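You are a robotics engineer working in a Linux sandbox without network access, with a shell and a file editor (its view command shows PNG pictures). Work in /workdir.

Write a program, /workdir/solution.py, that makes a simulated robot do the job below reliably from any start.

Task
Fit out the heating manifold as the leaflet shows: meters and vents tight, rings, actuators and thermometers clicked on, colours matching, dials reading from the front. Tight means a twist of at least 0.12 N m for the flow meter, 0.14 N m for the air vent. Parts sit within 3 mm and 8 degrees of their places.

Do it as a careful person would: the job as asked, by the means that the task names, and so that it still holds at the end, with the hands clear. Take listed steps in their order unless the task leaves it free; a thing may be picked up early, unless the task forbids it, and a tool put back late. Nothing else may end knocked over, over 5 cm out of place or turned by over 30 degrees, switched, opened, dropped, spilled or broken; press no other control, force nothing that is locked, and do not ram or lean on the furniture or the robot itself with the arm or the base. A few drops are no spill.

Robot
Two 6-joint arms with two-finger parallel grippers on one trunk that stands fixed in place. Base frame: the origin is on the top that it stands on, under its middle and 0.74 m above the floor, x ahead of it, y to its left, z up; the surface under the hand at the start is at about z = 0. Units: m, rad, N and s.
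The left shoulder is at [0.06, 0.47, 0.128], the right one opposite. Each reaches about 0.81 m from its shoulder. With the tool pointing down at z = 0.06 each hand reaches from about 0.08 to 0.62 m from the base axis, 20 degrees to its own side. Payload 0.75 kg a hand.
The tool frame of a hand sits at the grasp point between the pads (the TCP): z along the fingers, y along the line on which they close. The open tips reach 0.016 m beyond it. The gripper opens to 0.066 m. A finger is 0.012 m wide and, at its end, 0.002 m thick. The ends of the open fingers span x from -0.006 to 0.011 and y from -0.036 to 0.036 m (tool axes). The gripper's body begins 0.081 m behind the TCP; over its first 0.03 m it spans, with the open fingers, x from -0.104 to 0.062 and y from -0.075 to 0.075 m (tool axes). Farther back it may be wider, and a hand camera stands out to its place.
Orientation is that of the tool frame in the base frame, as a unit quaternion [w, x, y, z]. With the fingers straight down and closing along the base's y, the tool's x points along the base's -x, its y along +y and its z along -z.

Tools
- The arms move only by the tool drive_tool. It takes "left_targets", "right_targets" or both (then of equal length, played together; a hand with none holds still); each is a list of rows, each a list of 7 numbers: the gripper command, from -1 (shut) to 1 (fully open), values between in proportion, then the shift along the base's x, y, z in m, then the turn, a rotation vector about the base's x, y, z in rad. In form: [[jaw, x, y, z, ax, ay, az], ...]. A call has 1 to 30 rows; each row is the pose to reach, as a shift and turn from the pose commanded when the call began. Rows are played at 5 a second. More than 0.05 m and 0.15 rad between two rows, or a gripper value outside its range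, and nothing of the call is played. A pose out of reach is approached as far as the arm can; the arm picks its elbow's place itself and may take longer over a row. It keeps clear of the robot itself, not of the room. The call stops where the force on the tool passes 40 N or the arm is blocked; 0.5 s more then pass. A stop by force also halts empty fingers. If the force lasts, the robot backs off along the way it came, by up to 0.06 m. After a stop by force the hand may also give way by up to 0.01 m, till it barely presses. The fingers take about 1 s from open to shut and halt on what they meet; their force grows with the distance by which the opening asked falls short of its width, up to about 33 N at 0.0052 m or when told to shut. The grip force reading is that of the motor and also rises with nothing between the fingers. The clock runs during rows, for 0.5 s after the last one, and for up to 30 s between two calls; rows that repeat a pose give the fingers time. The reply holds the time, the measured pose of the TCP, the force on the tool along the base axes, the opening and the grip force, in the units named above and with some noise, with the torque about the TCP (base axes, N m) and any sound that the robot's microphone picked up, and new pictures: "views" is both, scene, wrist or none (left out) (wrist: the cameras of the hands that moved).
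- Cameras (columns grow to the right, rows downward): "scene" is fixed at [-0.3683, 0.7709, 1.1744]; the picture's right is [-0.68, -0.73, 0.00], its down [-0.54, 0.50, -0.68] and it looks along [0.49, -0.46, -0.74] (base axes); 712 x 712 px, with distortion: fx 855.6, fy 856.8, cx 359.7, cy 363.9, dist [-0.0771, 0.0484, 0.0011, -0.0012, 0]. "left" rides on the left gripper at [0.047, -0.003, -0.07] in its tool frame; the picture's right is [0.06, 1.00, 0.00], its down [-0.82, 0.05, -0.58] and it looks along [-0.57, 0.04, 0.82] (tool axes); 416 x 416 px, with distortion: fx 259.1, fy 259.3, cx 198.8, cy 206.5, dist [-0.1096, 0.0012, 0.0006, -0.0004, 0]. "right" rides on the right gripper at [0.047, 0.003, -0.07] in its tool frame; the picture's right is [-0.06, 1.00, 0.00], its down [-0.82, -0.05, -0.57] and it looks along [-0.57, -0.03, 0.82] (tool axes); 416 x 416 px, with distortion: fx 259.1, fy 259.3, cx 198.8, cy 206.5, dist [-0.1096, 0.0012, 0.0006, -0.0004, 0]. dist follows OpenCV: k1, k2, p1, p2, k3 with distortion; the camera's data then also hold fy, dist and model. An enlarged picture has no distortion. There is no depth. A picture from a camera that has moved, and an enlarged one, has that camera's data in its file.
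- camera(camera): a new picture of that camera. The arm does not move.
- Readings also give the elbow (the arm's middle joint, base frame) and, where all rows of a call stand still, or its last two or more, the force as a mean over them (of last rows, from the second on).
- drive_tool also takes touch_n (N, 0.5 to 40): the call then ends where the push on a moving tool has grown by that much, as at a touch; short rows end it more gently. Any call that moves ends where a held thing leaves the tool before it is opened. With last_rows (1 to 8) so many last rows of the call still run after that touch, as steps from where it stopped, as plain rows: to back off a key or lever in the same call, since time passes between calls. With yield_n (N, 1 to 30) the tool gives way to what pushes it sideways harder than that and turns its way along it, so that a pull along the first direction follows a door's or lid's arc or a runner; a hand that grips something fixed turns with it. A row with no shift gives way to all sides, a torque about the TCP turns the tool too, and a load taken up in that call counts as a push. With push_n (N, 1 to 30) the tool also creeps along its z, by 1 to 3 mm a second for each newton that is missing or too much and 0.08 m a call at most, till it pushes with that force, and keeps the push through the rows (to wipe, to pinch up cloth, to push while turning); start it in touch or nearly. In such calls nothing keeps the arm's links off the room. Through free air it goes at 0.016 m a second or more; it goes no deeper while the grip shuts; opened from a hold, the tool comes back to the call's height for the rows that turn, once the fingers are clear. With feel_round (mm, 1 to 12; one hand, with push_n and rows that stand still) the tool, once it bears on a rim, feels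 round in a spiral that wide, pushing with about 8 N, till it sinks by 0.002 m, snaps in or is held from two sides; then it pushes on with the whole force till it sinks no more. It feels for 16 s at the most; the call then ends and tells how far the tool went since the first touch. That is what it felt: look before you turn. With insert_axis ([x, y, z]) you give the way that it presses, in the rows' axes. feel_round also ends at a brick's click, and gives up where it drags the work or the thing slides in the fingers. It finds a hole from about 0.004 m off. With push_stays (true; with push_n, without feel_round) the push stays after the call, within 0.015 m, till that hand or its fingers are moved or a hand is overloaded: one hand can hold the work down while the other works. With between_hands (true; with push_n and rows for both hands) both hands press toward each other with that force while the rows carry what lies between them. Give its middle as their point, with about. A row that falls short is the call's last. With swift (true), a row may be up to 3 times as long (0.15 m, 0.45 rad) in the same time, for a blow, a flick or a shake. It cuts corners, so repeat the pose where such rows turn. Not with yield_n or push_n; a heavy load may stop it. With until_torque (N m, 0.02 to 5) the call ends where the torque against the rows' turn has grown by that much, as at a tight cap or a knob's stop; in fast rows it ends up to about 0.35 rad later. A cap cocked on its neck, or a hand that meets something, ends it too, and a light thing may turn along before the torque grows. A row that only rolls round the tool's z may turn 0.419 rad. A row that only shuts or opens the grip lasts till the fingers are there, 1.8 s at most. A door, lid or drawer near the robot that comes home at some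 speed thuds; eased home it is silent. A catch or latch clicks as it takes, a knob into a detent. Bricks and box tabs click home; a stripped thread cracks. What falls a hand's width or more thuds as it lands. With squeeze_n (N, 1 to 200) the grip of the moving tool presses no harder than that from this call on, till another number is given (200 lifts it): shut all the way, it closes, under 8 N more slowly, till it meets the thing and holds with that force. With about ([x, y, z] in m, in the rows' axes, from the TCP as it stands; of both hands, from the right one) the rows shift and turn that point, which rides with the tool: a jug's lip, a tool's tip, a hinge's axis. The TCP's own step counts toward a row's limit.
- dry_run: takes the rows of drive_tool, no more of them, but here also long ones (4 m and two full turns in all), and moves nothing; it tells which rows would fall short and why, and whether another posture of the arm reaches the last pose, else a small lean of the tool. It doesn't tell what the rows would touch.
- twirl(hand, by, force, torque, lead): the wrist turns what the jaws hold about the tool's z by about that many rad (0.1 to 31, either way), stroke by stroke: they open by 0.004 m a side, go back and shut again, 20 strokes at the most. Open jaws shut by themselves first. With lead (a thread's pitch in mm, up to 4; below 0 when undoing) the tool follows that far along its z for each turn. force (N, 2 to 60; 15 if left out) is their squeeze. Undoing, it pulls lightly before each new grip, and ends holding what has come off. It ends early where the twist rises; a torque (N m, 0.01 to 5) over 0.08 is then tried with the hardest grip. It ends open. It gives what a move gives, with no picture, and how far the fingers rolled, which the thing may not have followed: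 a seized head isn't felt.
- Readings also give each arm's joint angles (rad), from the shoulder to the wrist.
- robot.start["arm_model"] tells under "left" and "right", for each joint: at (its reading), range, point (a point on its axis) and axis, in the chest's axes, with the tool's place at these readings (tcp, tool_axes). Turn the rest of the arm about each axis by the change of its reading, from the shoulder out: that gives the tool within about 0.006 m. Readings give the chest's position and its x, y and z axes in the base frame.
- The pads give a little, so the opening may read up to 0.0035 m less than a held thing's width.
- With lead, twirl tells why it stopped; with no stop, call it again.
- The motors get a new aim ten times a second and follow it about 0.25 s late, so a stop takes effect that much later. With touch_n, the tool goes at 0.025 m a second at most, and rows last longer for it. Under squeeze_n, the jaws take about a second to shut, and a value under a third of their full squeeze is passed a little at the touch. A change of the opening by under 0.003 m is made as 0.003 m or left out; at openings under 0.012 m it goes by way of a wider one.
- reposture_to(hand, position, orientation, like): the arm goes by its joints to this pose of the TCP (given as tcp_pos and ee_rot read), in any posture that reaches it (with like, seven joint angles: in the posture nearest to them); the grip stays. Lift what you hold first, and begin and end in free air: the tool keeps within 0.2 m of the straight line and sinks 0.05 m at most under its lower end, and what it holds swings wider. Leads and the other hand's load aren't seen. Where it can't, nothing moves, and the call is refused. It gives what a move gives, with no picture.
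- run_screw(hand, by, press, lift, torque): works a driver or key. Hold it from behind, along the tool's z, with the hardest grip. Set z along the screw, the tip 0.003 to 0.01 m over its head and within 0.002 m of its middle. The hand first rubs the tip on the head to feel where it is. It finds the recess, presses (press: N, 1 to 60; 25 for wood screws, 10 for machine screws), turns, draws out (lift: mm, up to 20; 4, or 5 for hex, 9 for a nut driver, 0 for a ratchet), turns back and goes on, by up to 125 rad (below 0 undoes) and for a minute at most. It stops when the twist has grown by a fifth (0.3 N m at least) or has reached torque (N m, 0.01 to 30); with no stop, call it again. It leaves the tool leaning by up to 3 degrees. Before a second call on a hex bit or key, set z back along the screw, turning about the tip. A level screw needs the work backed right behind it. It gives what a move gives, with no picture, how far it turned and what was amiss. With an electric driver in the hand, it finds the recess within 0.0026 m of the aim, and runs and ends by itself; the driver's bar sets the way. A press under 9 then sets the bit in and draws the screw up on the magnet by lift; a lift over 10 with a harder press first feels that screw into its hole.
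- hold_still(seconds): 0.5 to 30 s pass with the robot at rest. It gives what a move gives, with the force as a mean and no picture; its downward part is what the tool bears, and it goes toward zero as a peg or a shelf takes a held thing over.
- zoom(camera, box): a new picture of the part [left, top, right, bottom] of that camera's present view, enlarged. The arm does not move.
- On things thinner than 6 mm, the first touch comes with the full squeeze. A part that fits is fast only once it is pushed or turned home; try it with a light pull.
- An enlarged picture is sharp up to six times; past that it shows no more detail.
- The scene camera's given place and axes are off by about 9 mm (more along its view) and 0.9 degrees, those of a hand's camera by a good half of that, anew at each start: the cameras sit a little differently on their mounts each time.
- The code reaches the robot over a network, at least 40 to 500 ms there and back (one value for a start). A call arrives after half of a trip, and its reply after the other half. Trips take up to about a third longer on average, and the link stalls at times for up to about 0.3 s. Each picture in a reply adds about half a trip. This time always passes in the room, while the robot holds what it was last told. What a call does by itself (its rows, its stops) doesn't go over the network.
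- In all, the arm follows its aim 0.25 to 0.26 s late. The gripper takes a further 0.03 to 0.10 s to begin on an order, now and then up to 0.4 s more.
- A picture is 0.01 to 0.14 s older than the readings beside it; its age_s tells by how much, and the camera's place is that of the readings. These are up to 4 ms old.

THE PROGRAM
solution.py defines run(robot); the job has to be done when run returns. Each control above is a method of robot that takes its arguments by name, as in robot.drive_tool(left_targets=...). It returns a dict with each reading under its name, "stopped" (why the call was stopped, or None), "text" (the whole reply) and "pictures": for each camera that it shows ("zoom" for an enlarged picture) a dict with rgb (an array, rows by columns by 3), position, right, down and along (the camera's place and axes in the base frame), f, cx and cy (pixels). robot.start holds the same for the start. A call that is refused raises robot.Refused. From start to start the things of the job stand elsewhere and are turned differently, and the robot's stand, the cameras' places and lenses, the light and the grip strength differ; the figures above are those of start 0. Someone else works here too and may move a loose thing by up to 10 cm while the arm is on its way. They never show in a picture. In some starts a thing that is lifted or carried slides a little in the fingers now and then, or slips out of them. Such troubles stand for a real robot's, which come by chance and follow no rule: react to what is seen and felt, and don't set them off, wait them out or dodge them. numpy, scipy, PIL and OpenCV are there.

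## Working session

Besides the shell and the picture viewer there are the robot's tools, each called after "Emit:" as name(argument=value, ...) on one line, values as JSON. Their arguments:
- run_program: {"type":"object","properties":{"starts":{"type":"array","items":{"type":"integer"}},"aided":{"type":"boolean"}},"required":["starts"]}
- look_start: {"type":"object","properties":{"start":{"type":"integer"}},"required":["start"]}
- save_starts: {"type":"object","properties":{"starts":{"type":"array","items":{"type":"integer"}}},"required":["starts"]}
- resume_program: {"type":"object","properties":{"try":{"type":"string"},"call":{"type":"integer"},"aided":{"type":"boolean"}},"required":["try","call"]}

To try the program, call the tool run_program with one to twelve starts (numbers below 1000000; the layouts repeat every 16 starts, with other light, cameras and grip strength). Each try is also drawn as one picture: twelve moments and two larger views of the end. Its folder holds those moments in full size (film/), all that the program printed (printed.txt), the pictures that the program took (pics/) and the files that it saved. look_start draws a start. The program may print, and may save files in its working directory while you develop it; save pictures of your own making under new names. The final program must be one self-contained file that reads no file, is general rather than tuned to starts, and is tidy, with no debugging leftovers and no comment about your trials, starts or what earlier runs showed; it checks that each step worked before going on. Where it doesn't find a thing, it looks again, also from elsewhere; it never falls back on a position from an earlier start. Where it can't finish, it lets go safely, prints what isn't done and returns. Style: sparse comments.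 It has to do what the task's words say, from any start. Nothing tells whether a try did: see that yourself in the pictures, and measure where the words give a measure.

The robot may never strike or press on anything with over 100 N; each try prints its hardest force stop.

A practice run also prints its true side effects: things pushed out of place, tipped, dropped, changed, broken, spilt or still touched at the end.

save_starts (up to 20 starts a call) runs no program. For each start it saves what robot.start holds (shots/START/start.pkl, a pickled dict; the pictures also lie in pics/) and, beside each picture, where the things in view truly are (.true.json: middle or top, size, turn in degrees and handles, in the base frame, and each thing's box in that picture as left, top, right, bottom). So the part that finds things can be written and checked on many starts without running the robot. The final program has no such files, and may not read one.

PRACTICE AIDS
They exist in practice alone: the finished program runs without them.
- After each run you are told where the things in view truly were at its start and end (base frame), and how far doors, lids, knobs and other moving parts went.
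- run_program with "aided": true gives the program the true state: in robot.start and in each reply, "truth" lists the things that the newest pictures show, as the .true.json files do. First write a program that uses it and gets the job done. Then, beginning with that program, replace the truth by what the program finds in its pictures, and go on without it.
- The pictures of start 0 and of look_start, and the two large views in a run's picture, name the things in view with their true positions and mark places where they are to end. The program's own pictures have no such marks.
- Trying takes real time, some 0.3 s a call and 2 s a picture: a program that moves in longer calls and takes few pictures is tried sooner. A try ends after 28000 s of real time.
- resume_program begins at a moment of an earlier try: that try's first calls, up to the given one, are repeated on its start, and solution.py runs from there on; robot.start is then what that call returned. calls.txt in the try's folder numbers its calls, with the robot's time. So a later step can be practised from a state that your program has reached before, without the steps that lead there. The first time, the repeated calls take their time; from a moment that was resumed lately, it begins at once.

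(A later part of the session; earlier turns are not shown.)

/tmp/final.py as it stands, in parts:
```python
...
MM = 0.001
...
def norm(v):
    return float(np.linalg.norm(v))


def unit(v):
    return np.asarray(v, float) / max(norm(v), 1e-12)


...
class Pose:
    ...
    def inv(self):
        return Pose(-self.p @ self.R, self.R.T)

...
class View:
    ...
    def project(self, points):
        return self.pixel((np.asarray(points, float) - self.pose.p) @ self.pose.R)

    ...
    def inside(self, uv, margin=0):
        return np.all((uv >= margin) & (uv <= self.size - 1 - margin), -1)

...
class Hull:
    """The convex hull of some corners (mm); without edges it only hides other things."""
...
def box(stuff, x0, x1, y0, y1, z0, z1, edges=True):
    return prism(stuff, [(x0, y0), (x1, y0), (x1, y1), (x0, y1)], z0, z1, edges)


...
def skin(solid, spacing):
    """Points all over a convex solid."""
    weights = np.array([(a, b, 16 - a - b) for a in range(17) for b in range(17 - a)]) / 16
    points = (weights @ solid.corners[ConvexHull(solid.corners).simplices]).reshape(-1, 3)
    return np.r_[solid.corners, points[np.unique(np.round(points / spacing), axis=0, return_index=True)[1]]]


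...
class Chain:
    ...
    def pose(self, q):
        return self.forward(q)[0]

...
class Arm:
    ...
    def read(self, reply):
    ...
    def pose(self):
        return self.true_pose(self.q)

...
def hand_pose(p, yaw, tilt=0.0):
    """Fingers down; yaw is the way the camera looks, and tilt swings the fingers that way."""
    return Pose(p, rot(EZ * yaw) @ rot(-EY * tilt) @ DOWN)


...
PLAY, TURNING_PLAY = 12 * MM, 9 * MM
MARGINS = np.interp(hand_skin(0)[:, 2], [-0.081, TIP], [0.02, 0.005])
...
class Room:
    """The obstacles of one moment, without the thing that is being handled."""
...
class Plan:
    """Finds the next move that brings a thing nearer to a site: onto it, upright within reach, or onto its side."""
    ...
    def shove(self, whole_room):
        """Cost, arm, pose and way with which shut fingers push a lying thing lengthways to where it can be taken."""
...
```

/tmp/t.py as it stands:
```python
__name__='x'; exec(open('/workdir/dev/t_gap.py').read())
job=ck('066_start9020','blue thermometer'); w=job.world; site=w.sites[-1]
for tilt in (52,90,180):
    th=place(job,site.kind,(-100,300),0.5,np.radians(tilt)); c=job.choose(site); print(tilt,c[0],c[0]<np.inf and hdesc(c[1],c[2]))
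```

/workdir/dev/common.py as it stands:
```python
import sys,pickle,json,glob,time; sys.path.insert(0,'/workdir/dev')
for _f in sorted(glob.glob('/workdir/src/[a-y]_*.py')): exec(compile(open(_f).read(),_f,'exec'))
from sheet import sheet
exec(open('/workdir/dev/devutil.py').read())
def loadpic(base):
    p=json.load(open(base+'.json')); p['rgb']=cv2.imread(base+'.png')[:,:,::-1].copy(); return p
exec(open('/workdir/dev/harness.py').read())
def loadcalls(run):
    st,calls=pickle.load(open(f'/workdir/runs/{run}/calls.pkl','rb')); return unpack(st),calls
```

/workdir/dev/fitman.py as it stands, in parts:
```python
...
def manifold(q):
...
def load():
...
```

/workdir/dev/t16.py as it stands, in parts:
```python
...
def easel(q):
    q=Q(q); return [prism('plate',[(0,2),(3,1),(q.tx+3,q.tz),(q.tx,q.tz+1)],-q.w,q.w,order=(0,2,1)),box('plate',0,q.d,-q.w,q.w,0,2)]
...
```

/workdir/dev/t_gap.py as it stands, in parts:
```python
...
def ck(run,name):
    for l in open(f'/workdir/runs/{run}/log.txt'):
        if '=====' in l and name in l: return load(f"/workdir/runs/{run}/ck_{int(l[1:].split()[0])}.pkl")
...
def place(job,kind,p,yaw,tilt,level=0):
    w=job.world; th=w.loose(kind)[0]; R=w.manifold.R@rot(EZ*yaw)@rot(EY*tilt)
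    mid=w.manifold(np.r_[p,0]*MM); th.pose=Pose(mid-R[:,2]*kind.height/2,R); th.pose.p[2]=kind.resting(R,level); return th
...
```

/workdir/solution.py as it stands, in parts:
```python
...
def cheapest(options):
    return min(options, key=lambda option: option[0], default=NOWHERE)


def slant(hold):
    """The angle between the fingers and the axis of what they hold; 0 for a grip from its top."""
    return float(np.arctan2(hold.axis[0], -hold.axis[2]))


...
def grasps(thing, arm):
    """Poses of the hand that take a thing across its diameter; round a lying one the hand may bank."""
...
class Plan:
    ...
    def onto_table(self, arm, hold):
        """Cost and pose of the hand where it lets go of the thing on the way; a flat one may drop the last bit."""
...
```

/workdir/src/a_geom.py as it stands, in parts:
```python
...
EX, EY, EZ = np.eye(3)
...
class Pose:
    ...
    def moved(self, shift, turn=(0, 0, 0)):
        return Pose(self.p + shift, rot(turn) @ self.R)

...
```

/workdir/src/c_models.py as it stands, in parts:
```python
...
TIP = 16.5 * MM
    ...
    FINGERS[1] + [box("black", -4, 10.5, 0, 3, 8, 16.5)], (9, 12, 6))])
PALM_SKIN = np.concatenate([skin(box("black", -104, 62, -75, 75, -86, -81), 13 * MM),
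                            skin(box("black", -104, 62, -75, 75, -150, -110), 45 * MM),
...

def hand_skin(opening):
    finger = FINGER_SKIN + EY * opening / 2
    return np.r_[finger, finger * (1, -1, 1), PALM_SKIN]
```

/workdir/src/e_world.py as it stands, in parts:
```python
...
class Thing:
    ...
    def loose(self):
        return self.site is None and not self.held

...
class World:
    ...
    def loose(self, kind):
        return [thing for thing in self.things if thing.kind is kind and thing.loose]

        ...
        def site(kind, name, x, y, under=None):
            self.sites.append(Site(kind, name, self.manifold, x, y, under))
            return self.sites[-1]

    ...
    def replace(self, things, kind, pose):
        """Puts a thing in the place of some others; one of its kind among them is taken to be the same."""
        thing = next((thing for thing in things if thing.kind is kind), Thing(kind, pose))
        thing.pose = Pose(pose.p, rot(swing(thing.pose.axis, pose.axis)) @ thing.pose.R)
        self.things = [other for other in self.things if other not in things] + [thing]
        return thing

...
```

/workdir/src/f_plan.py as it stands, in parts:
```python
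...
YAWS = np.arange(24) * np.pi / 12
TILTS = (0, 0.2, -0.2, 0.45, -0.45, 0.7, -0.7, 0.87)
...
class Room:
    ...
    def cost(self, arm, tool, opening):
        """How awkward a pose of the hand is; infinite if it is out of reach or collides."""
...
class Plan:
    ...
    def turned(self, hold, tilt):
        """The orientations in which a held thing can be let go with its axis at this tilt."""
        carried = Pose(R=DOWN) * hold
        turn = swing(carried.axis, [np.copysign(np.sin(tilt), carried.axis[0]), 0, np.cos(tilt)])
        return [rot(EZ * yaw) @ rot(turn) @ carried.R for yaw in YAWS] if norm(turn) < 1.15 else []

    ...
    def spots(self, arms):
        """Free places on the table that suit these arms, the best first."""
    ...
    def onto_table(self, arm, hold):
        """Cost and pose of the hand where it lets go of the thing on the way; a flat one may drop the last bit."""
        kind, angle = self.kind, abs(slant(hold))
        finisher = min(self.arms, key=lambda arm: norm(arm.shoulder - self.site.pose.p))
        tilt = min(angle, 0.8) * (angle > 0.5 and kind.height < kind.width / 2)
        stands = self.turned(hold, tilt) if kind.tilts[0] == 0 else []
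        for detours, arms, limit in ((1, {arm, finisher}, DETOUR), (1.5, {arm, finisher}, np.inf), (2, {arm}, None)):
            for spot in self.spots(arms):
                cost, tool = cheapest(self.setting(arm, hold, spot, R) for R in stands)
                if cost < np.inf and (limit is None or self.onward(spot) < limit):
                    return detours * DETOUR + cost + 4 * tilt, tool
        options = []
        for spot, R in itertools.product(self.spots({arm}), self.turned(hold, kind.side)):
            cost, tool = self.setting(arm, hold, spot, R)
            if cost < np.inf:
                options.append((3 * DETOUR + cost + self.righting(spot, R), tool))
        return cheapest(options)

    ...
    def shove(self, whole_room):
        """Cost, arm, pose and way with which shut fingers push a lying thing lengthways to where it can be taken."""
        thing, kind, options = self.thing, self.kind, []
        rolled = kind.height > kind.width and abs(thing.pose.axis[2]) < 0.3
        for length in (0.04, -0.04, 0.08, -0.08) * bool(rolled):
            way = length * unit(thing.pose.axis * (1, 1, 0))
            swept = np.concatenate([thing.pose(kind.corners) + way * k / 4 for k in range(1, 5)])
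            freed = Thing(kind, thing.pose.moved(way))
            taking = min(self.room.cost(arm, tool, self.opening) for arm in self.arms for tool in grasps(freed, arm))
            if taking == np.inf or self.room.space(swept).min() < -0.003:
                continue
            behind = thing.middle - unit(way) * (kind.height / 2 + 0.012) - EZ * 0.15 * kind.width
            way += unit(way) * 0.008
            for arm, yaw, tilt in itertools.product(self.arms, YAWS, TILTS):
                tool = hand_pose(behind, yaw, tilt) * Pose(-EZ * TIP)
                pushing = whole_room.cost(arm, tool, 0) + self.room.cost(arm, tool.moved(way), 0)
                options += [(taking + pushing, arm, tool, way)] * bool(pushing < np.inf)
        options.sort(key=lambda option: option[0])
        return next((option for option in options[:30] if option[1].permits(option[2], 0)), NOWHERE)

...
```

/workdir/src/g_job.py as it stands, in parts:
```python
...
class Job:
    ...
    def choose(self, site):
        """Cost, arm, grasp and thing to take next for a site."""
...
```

```bash
cd /workdir && cat > dev/t_gap4.py <<'EOF'
__name__='x'; exec(open('/workdir/dev/t_gap.py').read())
def set_palm(p):
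    global PALM_SKIN,MARGINS
    PALM_SKIN=p; MARGINS=np.interp(hand_skin(0)[:,2],[-0.081,TIP],[0.02,0.005])
cam=skin(box("black",30,62,-20,20,-81,-62),14*MM)
V=sys.argv[1]
if 'hull' in V:
    set_palm(np.r_[skin(Hull("black",np.array([(x,s*y,z) for s in(-1,1) for x,y,z in((33,75,-81),(-33,75,-81),(-104,24,-101),(-120,24,-115),(-120,24,-150),(45,60,-150),(33,75,-111),(-33,75,-111))])),16*MM),cam])
if 'slim' in V:
    set_palm(np.r_[skin(box("black",-33,33,-75,75,-111,-81),14*MM),skin(box("black",-120,45,-24,24,-150,-102),16*MM),skin(box("black",-45,45,-45,45,-150,-111),30*MM),cam])
if 'narrow' in V: PLAY=7*MM
print(V,len(hand_skin(0)))
res=sum([pickle.load(open(f'/workdir/dev/gap_{k}.pkl','rb')) for k in (0,1)],[])
N={'meter':'flow meter for green','vent':'air vent on the return','collar':'lock collar for green','ring':'adapter ring for green','actuator':'orange actuator','thermometer':'blue thermometer'}
import collections; T=collections.defaultdict(lambda:[0,0,0])
for r in res:
    if not r[6]==r[7]==np.inf or r[4]==180: continue
    name=N[r[1]]; job=ck(r[0],name); w=job.world; site=[s for s in w.sites if name in s.name][0]; kind=site.kind
    keep=w.loose(kind)[0]; w.things=[t for t in w.things if t is keep or not (t.loose and t.kind is kind)]
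    p=r[3]; on=-97<p[0]<77 and -180<p[1]<210; th=place(job,kind,p,np.radians(r[5]),np.radians(r[4]),0.004*on)
    c=job.choose(site)[0]; s=np.inf if c<np.inf or 'shove' not in V else Plan(w,job.arms,th,site).shove(Room(w))[0]
    T[r[2],r[1]][0 if c<np.inf else 1 if s<np.inf else 2]+=1
    if 'list' in V and c==s==np.inf: print(r[:6],mm(w.manifold.inv()(w.easel.p)))
print(V,dict(sorted(T.items())),np.sum(list(T.values()),0))
EOF
time (python dev/t_gap4.py hull & python dev/t_gap4.py slim; wait; python dev/t_gap4.py narrow &  python dev/t_gap4.py slim,narrow; wait)
```

```text
hull 725
hull {('ends', 'actuator'): [0, 0, 1], ('ends', 'collar'): [0, 0, 3], ('ends', 'meter'): [2, 0, 3], ('ends', 'ring'): [0, 0, 4], ('ends', 'vent'): [1, 0, 6], ('front', 'actuator'): [0, 0, 3], ('front', 'collar'): [0, 0, 4], ('front', 'meter'): [0, 0, 3], ('front', 'ring'): [0, 0, 3], ('front', 'thermometer'): [0, 0, 4], ('front', 'vent'): [0, 0, 2], ('gap', 'actuator'): [3, 0, 2], ('gap', 'collar'): [3, 0, 12], ('gap', 'meter'): [6, 0, 9], ('gap', 'ring'): [6, 0, 10], ('gap', 'thermometer'): [3, 0, 1], ('gap', 'vent'): [5, 0, 12]} [29  0 82]
slim 823
slim {('ends', 'actuator'): [0, 0, 1], ('ends', 'collar'): [0, 0, 3], ('ends', 'meter'): [2, 0, 3], ('ends', 'ring'): [0, 0, 4], ('ends', 'vent'): [1, 0, 6], ('front', 'actuator'): [0, 0, 3], ('front', 'collar'): [0, 0, 4], ('front', 'meter'): [0, 0, 3], ('front', 'ring'): [0, 0, 3], ('front', 'thermometer'): [0, 0, 4], ('front', 'vent'): [0, 0, 2], ('gap', 'actuator'): [3, 0, 2], ('gap', 'collar'): [4, 0, 11], ('gap', 'meter'): [6, 0, 9], ('gap', 'ring'): [8, 0, 8], ('gap', 'thermometer'): [3, 0, 1], ('gap', 'vent'): [6, 0, 11]} [33  0 78]
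narrow 926
narrow {('ends', 'actuator'): [0, 0, 1], ('ends', 'collar'): [0, 0, 3], ('ends', 'meter'): [1, 0, 4], ('ends', 'ring'): [0, 0, 4], ('ends', 'vent'): [1, 0, 6], ('front', 'actuator'): [0, 0, 3], ('front', 'collar'): [0, 0, 4], ('front', 'meter'): [0, 0, 3], ('front', 'ring'): [0, 0, 3], ('front', 'thermometer'): [1, 0, 3], ('front', 'vent'): [0, 0, 2], ('gap', 'actuator'): [2, 0, 3], ('gap', 'collar'): [0, 0, 15], ('gap', 'meter'): [1, 0, 14], ('gap', 'ring'): [0, 0, 16], ('gap', 'thermometer'): [0, 0, 4], ('gap', 'vent'): [0, 0, 17]} [  6   0 105]
slim,narrow 823
slim,narrow {('ends', 'actuator'): [0, 0, 1], ('ends', 'collar'): [0, 0, 3], ('ends', 'meter'): [1, 0, 4], ('ends', 'ring'): [0, 0, 4], ('ends', 'vent'): [2, 0, 5], ('front', 'actuator'): [0, 0, 3], ('front', 'collar'): [0, 0, 4], ('front', 'meter'): [0, 0, 3], ('front', 'ring'): [0, 0, 3], ('front', 'thermometer'): [1, 0, 3], ('front', 'vent'): [0, 0, 2], ('gap', 'actuator'): [4, 0, 1], ('gap', 'collar'): [4, 0, 11], ('gap', 'meter'): [6, 0, 9], ('gap', 'ring'): [8, 0, 8], ('gap', 'thermometer'): [3, 0, 1], ('gap', 'vent'): [6, 0, 11]} [35  0 76]
real	3m29.799s
user	6m24.075s
sys	0m0.312s
```

```bash
cd /workdir && cat > dev/t_palm.py <<'EOF'
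__name__='x'; exec(open('/workdir/dev/t_gap.py').read())
H=np.array([(x,s*y,z) for s in(-1,1) for x,y,z in((33,75,-81),(-33,75,-81),(-104,24,-101),(-120,24,-115),(-120,24,-150),(45,60,-150),(33,75,-111),(-33,75,-111))])*MM
def boxe(x0,x1,y0,y1,z0,z1):
    c=np.array(list(itertools.product((x0,x1),(y0,y1),(z0,z1))))*MM
    return [(c[i],c[j]) for i in range(8) for j in range(i) if bin(i^j).count('1')==1]
E=[(boxe(-33,33,-75,75,-111,-81),(0,255,0)),(boxe(-120,-70,-24,24,-150,-101),(255,255,0)),(boxe(30,62,-20,20,-81,-62),(0,255,255)),(boxe(-45,45,-45,45,-230,-150),(255,0,255))]
ims=[]
for run in sorted(glob.glob('/workdir/runs/04[78]_start*')):
    r=run.split('/')[-1]
    try: job=ck(r,'flow meter for green')
    except Exception: continue
    v=load(run+'/v/scene.pkl'); st,calls=loadcalls(r)
    for a in job.arms:
        rep=[c[3] for c in calls if c[0]<v.call and isinstance(c[3],dict) and a.name+'_tcp_pos' in c[3]][-1]
        a.read(rep); a.local=np.zeros(3); tool=a.pose; c=v.project(tool([0,0,-0.1]))
        if not v.inside(c[None],70)[0]: continue
        S=4; im=cv2.resize(v.rgb,None,fx=S,fy=S,interpolation=cv2.INTER_CUBIC); im=(255*(im/255.)**0.55).astype(np.uint8)
        for e,col in E:
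            for p,q in e: cv2.line(im,*[tuple((u*S+1.5).astype(int).tolist()) for u in v.project(tool(np.array([p,q])))],col,1,cv2.LINE_AA)
        for p in v.project(tool(np.array([(0.0036,s*0.033,TIP) for s in (-1,1)]))): cv2.circle(im,tuple((p*S+1.5).astype(int)),4,(255,0,0),-1)
        k=int(0.15*v.f[0]/norm(tool.p-v.pose.p)*S); c=(c*S).astype(int)
        ims.append((tool.R.T@unit(tool.p-v.pose.p),cv2.resize(np.pad(im,((k,k),(k,k),(0,0)))[c[1]:c[1]+2*k,c[0]:c[0]+2*k],(560,560))))
print(len(ims)); ims.sort(key=lambda x:np.arctan2(x[0][1],x[0][0])); sel=[ims[int(i)] for i in np.linspace(0,len(ims)-1,9)]
print([s[0].round(2) for s in sel]); I=[s[1] for s in sel]
cv2.imwrite('/workdir/v/a.png',np.vstack([np.hstack(I[i:i+3]) for i in (0,3,6)])[...,::-1])
EOF
python dev/t_palm.py
```

```text
21
[array([-0.91, -0.18,  0.38]), array([-0.83, -0.26,  0.5 ]), array([-0.79, -0.46,  0.41]), array([-0.26, -0.48,  0.84]), array([-0.09,  0.45,  0.89]), array([-0.22,  0.44,  0.87]), array([-0.76,  0.39,  0.52]), array([-0.79,  0.35,  0.51]), array([-0.8 ,  0.14,  0.58])]
```

View /workdir/v/a.png

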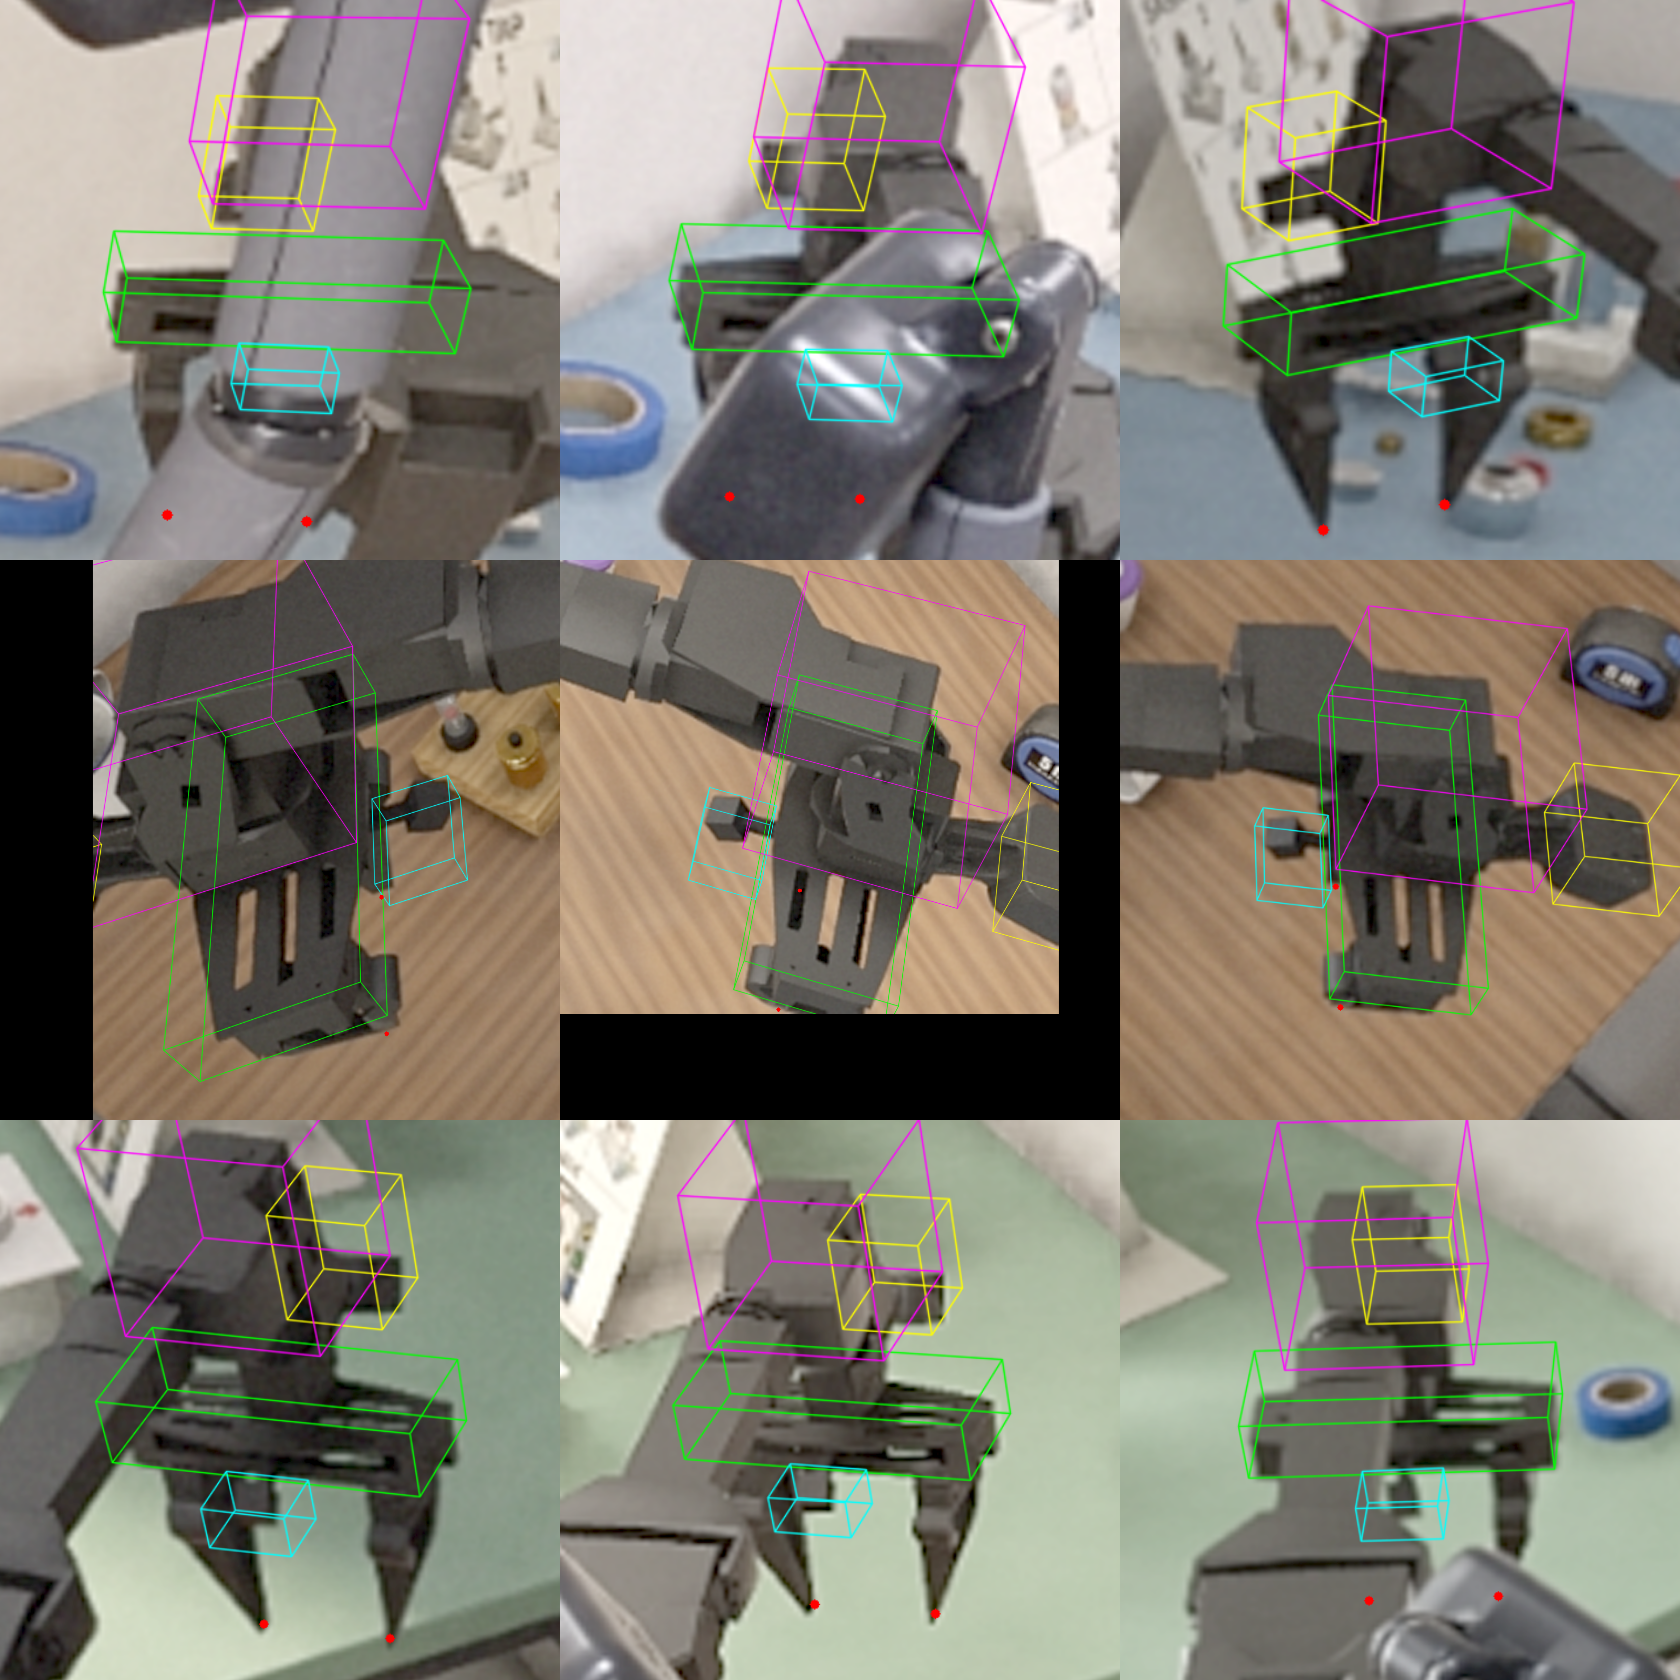

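```bash
cd /workdir && python - <<'EOF'
p='src/c_models.py'; s=open(p).read()
i=s.index('PALM_SKIN = '); j=s.index('\n\n\ndef hand_skin')
s=s[:i]+'''PALM = [(33, 75, -81), (-33, 75, -81), (-104, 24, -101), (-120, 24, -112), (33, 75, -105), (-33, 75, -105)]
WRIST = PALM[3:] + [(-120, 24, -145), (40, 40, -205), (-40, 40, -205)]
PALM_SKIN = np.concatenate([skin(Hull("black", np.r_[half, np.multiply(half, (1, -1, 1))]), spacing * MM)
                            for half, spacing in ((PALM, 13), (WRIST, 40))]
                           + [skin(box("black", 30, 62, -14, 14, -85, -60), 14 * MM)])'''+s[j:]
open(p,'w').write(s)
p='src/f_plan.py'; s=open(p).read()
old="""        for spot, R in itertools.product(self.spots({arm}), self.turned(hold, kind.side)):
"""
new="""        for spot, R in itertools.product(self.spots({arm}), self.turned(hold, kind.side) or self.turned(hold, 1.57)):
"""
assert old in s; s=s.replace(old,new)
old="""            behind = thing.middle - unit(way) * (kind.height / 2 + 0.012) - EZ * 0.15 * kind.width
            way += unit(way) * 0.008
            for arm, yaw, tilt in itertools.product(self.arms, YAWS, TILTS):
                tool = hand_pose(behind, yaw, tilt) * Pose(-EZ * TIP)
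                pushing = whole_room.cost(arm, tool, 0) + self.room.cost(arm, tool.moved(way), 0)
                options += [(taking + pushing, arm, tool, way)] * bool(pushing < np.inf)
"""
new="""            behind = thing.middle - unit(way) * (kind.height / 2 + 0.012)
            way += unit(way) * 0.008
            for arm, yaw, tilt, high in itertools.product(self.arms, YAWS, TILTS, (-0.15, 0.25)):
                tool = hand_pose(behind + EZ * high * kind.width, yaw, tilt) * Pose(-EZ * TIP)
                pushing = whole_room.cost(arm, tool, 0) + self.room.cost(arm, tool.moved(way), 0) + 10 * high
                options += [(taking + pushing, arm, tool, way)] * bool(pushing < np.inf)
"""
assert old in s; s=s.replace(old,new)
open(p,'w').write(s)
EOF
grep -n "class Hull" -A32 src/a_geom.py; python /tmp/t.py; python dev/t_gap.py; python - <<'EOF'
exec(open('/workdir/dev/common.py').read())
print(len(PALM_SKIN),len(hand_skin(0)))
from scipy.spatial import cKDTree
H=Hull("black", np.r_[PALM, np.multiply(PALM, (1, -1, 1))]); fine=skin(H,0.002); under=fine[fine[:,2]>-0.102]
d=cKDTree(PALM_SKIN[PALM_SKIN[:,2]>-0.103][:,:2]).query(under[:,:2])[0]; print('lateral gap',np.percentile(d,[50,90,99,100])*1000)
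EOF
```

```text
188:class Hull:
189-    """The convex hull of some corners (mm); without edges it only hides other things."""
190-
191-    def __init__(self, stuff, corners, edges=True):
192-        self.stuff = STUFF.index(stuff)
193-        self.corners = np.array(corners, float) * MM
194-        hull = ConvexHull(self.corners)
195-        self.planes = np.unique(hull.equations.round(9), axis=0)
196-        self.edges = sorted({tuple(np.sort(np.delete(hull.simplices[a], k)))
197-                             for a, around in enumerate(hull.neighbors) for k, b in enumerate(around)
198-                             if edges and hull.equations[a, :3] @ hull.equations[b, :3] < 0.9999})
199-        self.middle = self.corners.mean(0)
200-        self.radius = np.linalg.norm(self.corners - self.middle, axis=1).max()
201-
202-    def distance(self, points):
203-        return (self.planes[:, :3] @ points.T + self.planes[:, 3:]).max(0)
204-
205-    def cast(self, eye, d):
206-        rate = d @ self.planes[:, :3].T
207-        t = -(self.planes[:, :3] @ eye + self.planes[:, 3]) / rate
208-        enter, leave = np.where(rate < 0, t, -np.inf).max(1), np.where(rate > 0, t, np.inf).min(1)
209-        return np.where((enter <= leave) & (enter > 0), enter, np.inf)
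210-
211-    def curves(self, eye, spacing):
212-        for a, b in self.edges:
213-            if norm(self.corners[a] - self.corners[b]) > spacing:
214-                yield segment(self.corners[a], self.corners[b], spacing)
215-
216-
217-def segment(a, b, spacing):
218-    n = int(norm(b - a) / spacing + 0.37) + 1
219-    return a + np.outer((np.arange(n) + 0.5) / n, b - a), np.tile(unit(b - a), (n, 1))
220-
52 2.824773003016181 L [207.9 224.7  31.6] yaw 15 tilt 16 q [ 0.68 -0.12  2.47  0.37  0.74  0.74]
90 31.10201323460396 L [201.5 220.   27.9] yaw 208 tilt 0 q [ 0.92 -0.07  2.39 -0.03  0.81 -1.69]
180 inf False
easel [117.2  62.5   0. ] 0.008426326421872462
-98 space 2.2 (np.float64(8.995767185983386), 'R [ 377.7 -252.8   28.7] yaw 62 tilt 52 q [ 0.32  0.43  1.98  1.17  0.96 -1.8 ]') choose 19.703702995753524 shove 6.101913378952406 4.144489049911499
   swept 2.2
   swept 2.2
-90 space 2.2 (inf, 'L [ 370.8 -249.3   32. ] yaw 103 tilt 40 q [ 1.27  1.29  0.23 -0.69  1.88  2.88]') choose inf shove 6.8125982354696095 3.735445022583008
   swept 2.2
   swept 2.2
-82 space 2.2 (np.float64(5.267036095969607), 'R [ 380.1 -256.2   26.4] yaw 277 tilt 40 q [0.38 0.4  1.92 0.9  0.88 1.21]') choose 16.767558236154123 shove 5.448411146152927 4.114389419555664
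   swept 2.2
   swept 2.2
426 818
lateral gap [ 4.09   7.752 10.242 10.927]
```

```bash
cd /workdir && cmp solution.py old/final_065.py && echo "solution.py = 065"; diff -r old/src_065 src; cat > /tmp/t2.py <<'EOF'
__name__='x'; exec(open('/workdir/dev/t_gap.py').read())
job=ck('066_start9020','blue thermometer'); w=job.world; site=w.sites[-1]
th=place(job,site.kind,(-100,300),0.5,np.pi); plan=Plan(w,job.arms,th,site); a=job.arms[0]
g=[(plan.room.cost(a,t,plan.opening),t) for t in grasps(th,a)]
print(len(g),sum(c<np.inf for c,_ in g))
for tilt in TILTS:
    G=[(c,t) for c,t in g if abs(abs(slant(t.inv()*th.pose))-(np.pi-abs(tilt)))<0.02]
    c,t=cheapest(G); hold=t.inv()*th.pose
    print(tilt,len(G),round(c,1),mm(t.p),'lowest',mm(t(hand_skin(plan.opening))[:,2].min()),len(plan.turned(hold,site.kind.side)),len(plan.turned(hold,1.57)),plan.onto_table(a,hold)[0])
EOF
python /tmp/t2.py
```

```text
solution.py = 065
diff -r old/src_065/c_models.py src/c_models.py
138,141c138,142
< PALM_SKIN = np.concatenate([skin(box("black", -104, 62, -75, 75, -86, -81), 13 * MM),
<                             skin(box("black", -104, 62, -75, 75, -150, -110), 45 * MM),
<                             skin(box("black", -120, -80, -24, 24, -150, -103), 16 * MM),
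<                             skin(box("black", 30, 62, -20, 20, -81, -62), 14 * MM)])
---
> PALM = [(33, 75, -81), (-33, 75, -81), (-104, 24, -101), (-120, 24, -112), (33, 75, -105), (-33, 75, -105)]
> WRIST = PALM[3:] + [(-120, 24, -145), (40, 40, -205), (-40, 40, -205)]
> PALM_SKIN = np.concatenate([skin(Hull("black", np.r_[half, np.multiply(half, (1, -1, 1))]), spacing * MM)
>                             for half, spacing in ((PALM, 13), (WRIST, 40))]
>                            + [skin(box("black", 30, 62, -14, 14, -85, -60), 14 * MM)])
diff -r old/src_065/f_plan.py src/f_plan.py
176c176
<         for spot, R in itertools.product(self.spots({arm}), self.turned(hold, kind.side)):
---
>         for spot, R in itertools.product(self.spots({arm}), self.turned(hold, kind.side) or self.turned(hold, 1.57)):
202c202
<             behind = thing.middle - unit(way) * (kind.height / 2 + 0.012) - EZ * 0.15 * kind.width
---
>             behind = thing.middle - unit(way) * (kind.height / 2 + 0.012)
204,206c204,206
<             for arm, yaw, tilt in itertools.product(self.arms, YAWS, TILTS):
<                 tool = hand_pose(behind, yaw, tilt) * Pose(-EZ * TIP)
<                 pushing = whole_room.cost(arm, tool, 0) + self.room.cost(arm, tool.moved(way), 0)
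---
>             for arm, yaw, tilt, high in itertools.product(self.arms, YAWS, TILTS, (-0.15, 0.25)):
>                 tool = hand_pose(behind + EZ * high * kind.width, yaw, tilt) * Pose(-EZ * TIP)
>                 pushing = whole_room.cost(arm, tool, 0) + self.room.cost(arm, tool.moved(way), 0) + 10 * high
diff -r old/src_065/g_job.py src/g_job.py
286,287c286,291
<         slid = Fit(view, bodies, [0], pivot, freedom([0.004, 0.001, 0.004], [0.02, 0.12, 0], tool.R), 2.5)
<         slid.search((7, 4), 800).refine()
---
>         play = freedom([0.004, 0.001, 0.004], [0.02, 0.12, 0], tool.R)
>         fits = [Fit(view, bodies, [0], pivot, play, 2.5).search((7, 4), 800)]
>         for sunk, turned in itertools.product((0, 1), (-3, -1.5, 0, 1.5, 3)):
>             fits.append(Fit(view, bodies, [0], pivot, play, 2.5))
>             fits[-1].x[[2, 4]] = sunk, turned
>         slid = max((fit.refine() for fit in fits), key=lambda fit: fit.count * fit.share)
192 53
0 24 1.4 [195.5 215.   18.5] lowest 1.6 0 0 inf
0.2 48 1.5 [192.6 215.8  19.9] lowest 1.6 0 0 inf
-0.2 48 1.5 [192.6 215.8  19.9] lowest 1.6 0 0 inf
0.45 48 inf [188.9 215.6  19.1] lowest -0.3 0 24 inf
-0.45 48 inf [188.9 215.6  19.1] lowest -0.3 0 24 inf
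0.7 48 inf [185.9 215.6  17.2] lowest -2.2 0 24 34.30981936659127
-0.7 48 inf [185.9 215.6  17.2] lowest -2.2 0 24 34.30981936659127
0.87 24 inf [184.2 215.6  15.5] lowest -3.1 0 24 32.17286607002296
```

```bash
cd /workdir && ls && cmp solution.py old/final_065.py && echo same && wc -l solution.py && diff -r src old/src_065 | head -200
```

```text
__pycache__
build.py
dev
exp
old
pics
runs
shots
solution.py
src
start0
v
same
2224 solution.py
diff -r src/c_models.py old/src_065/c_models.py
138,142c138,141
< PALM = [(33, 75, -81), (-33, 75, -81), (-104, 24, -101), (-120, 24, -112), (33, 75, -105), (-33, 75, -105)]
< WRIST = PALM[3:] + [(-120, 24, -145), (40, 40, -205), (-40, 40, -205)]
< PALM_SKIN = np.concatenate([skin(Hull("black", np.r_[half, np.multiply(half, (1, -1, 1))]), spacing * MM)
<                             for half, spacing in ((PALM, 13), (WRIST, 40))]
<                            + [skin(box("black", 30, 62, -14, 14, -85, -60), 14 * MM)])
---
> PALM_SKIN = np.concatenate([skin(box("black", -104, 62, -75, 75, -86, -81), 13 * MM),
>                             skin(box("black", -104, 62, -75, 75, -150, -110), 45 * MM),
>                             skin(box("black", -120, -80, -24, 24, -150, -103), 16 * MM),
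>                             skin(box("black", 30, 62, -20, 20, -81, -62), 14 * MM)])
diff -r src/f_plan.py old/src_065/f_plan.py
176c176
<         for spot, R in itertools.product(self.spots({arm}), self.turned(hold, kind.side) or self.turned(hold, 1.57)):
---
>         for spot, R in itertools.product(self.spots({arm}), self.turned(hold, kind.side)):
202c202
<             behind = thing.middle - unit(way) * (kind.height / 2 + 0.012)
---
>             behind = thing.middle - unit(way) * (kind.height / 2 + 0.012) - EZ * 0.15 * kind.width
204,206c204,206
<             for arm, yaw, tilt, high in itertools.product(self.arms, YAWS, TILTS, (-0.15, 0.25)):
<                 tool = hand_pose(behind + EZ * high * kind.width, yaw, tilt) * Pose(-EZ * TIP)
<                 pushing = whole_room.cost(arm, tool, 0) + self.room.cost(arm, tool.moved(way), 0) + 10 * high
---
>             for arm, yaw, tilt in itertools.product(self.arms, YAWS, TILTS):
>                 tool = hand_pose(behind, yaw, tilt) * Pose(-EZ * TIP)
>                 pushing = whole_room.cost(arm, tool, 0) + self.room.cost(arm, tool.moved(way), 0)
diff -r src/g_job.py old/src_065/g_job.py
286,291c286,287
<         play = freedom([0.004, 0.001, 0.004], [0.02, 0.12, 0], tool.R)
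<         fits = [Fit(view, bodies, [0], pivot, play, 2.5).search((7, 4), 800)]
<         for sunk, turned in itertools.product((0, 1), (-3, -1.5, 0, 1.5, 3)):
<             fits.append(Fit(view, bodies, [0], pivot, play, 2.5))
<             fits[-1].x[[2, 4]] = sunk, turned
<         slid = max((fit.refine() for fit in fits), key=lambda fit: fit.count * fit.share)
---
>         slid = Fit(view, bodies, [0], pivot, freedom([0.004, 0.001, 0.004], [0.02, 0.12, 0], tool.R), 2.5)
>         slid.search((7, 4), 800).refine()
```

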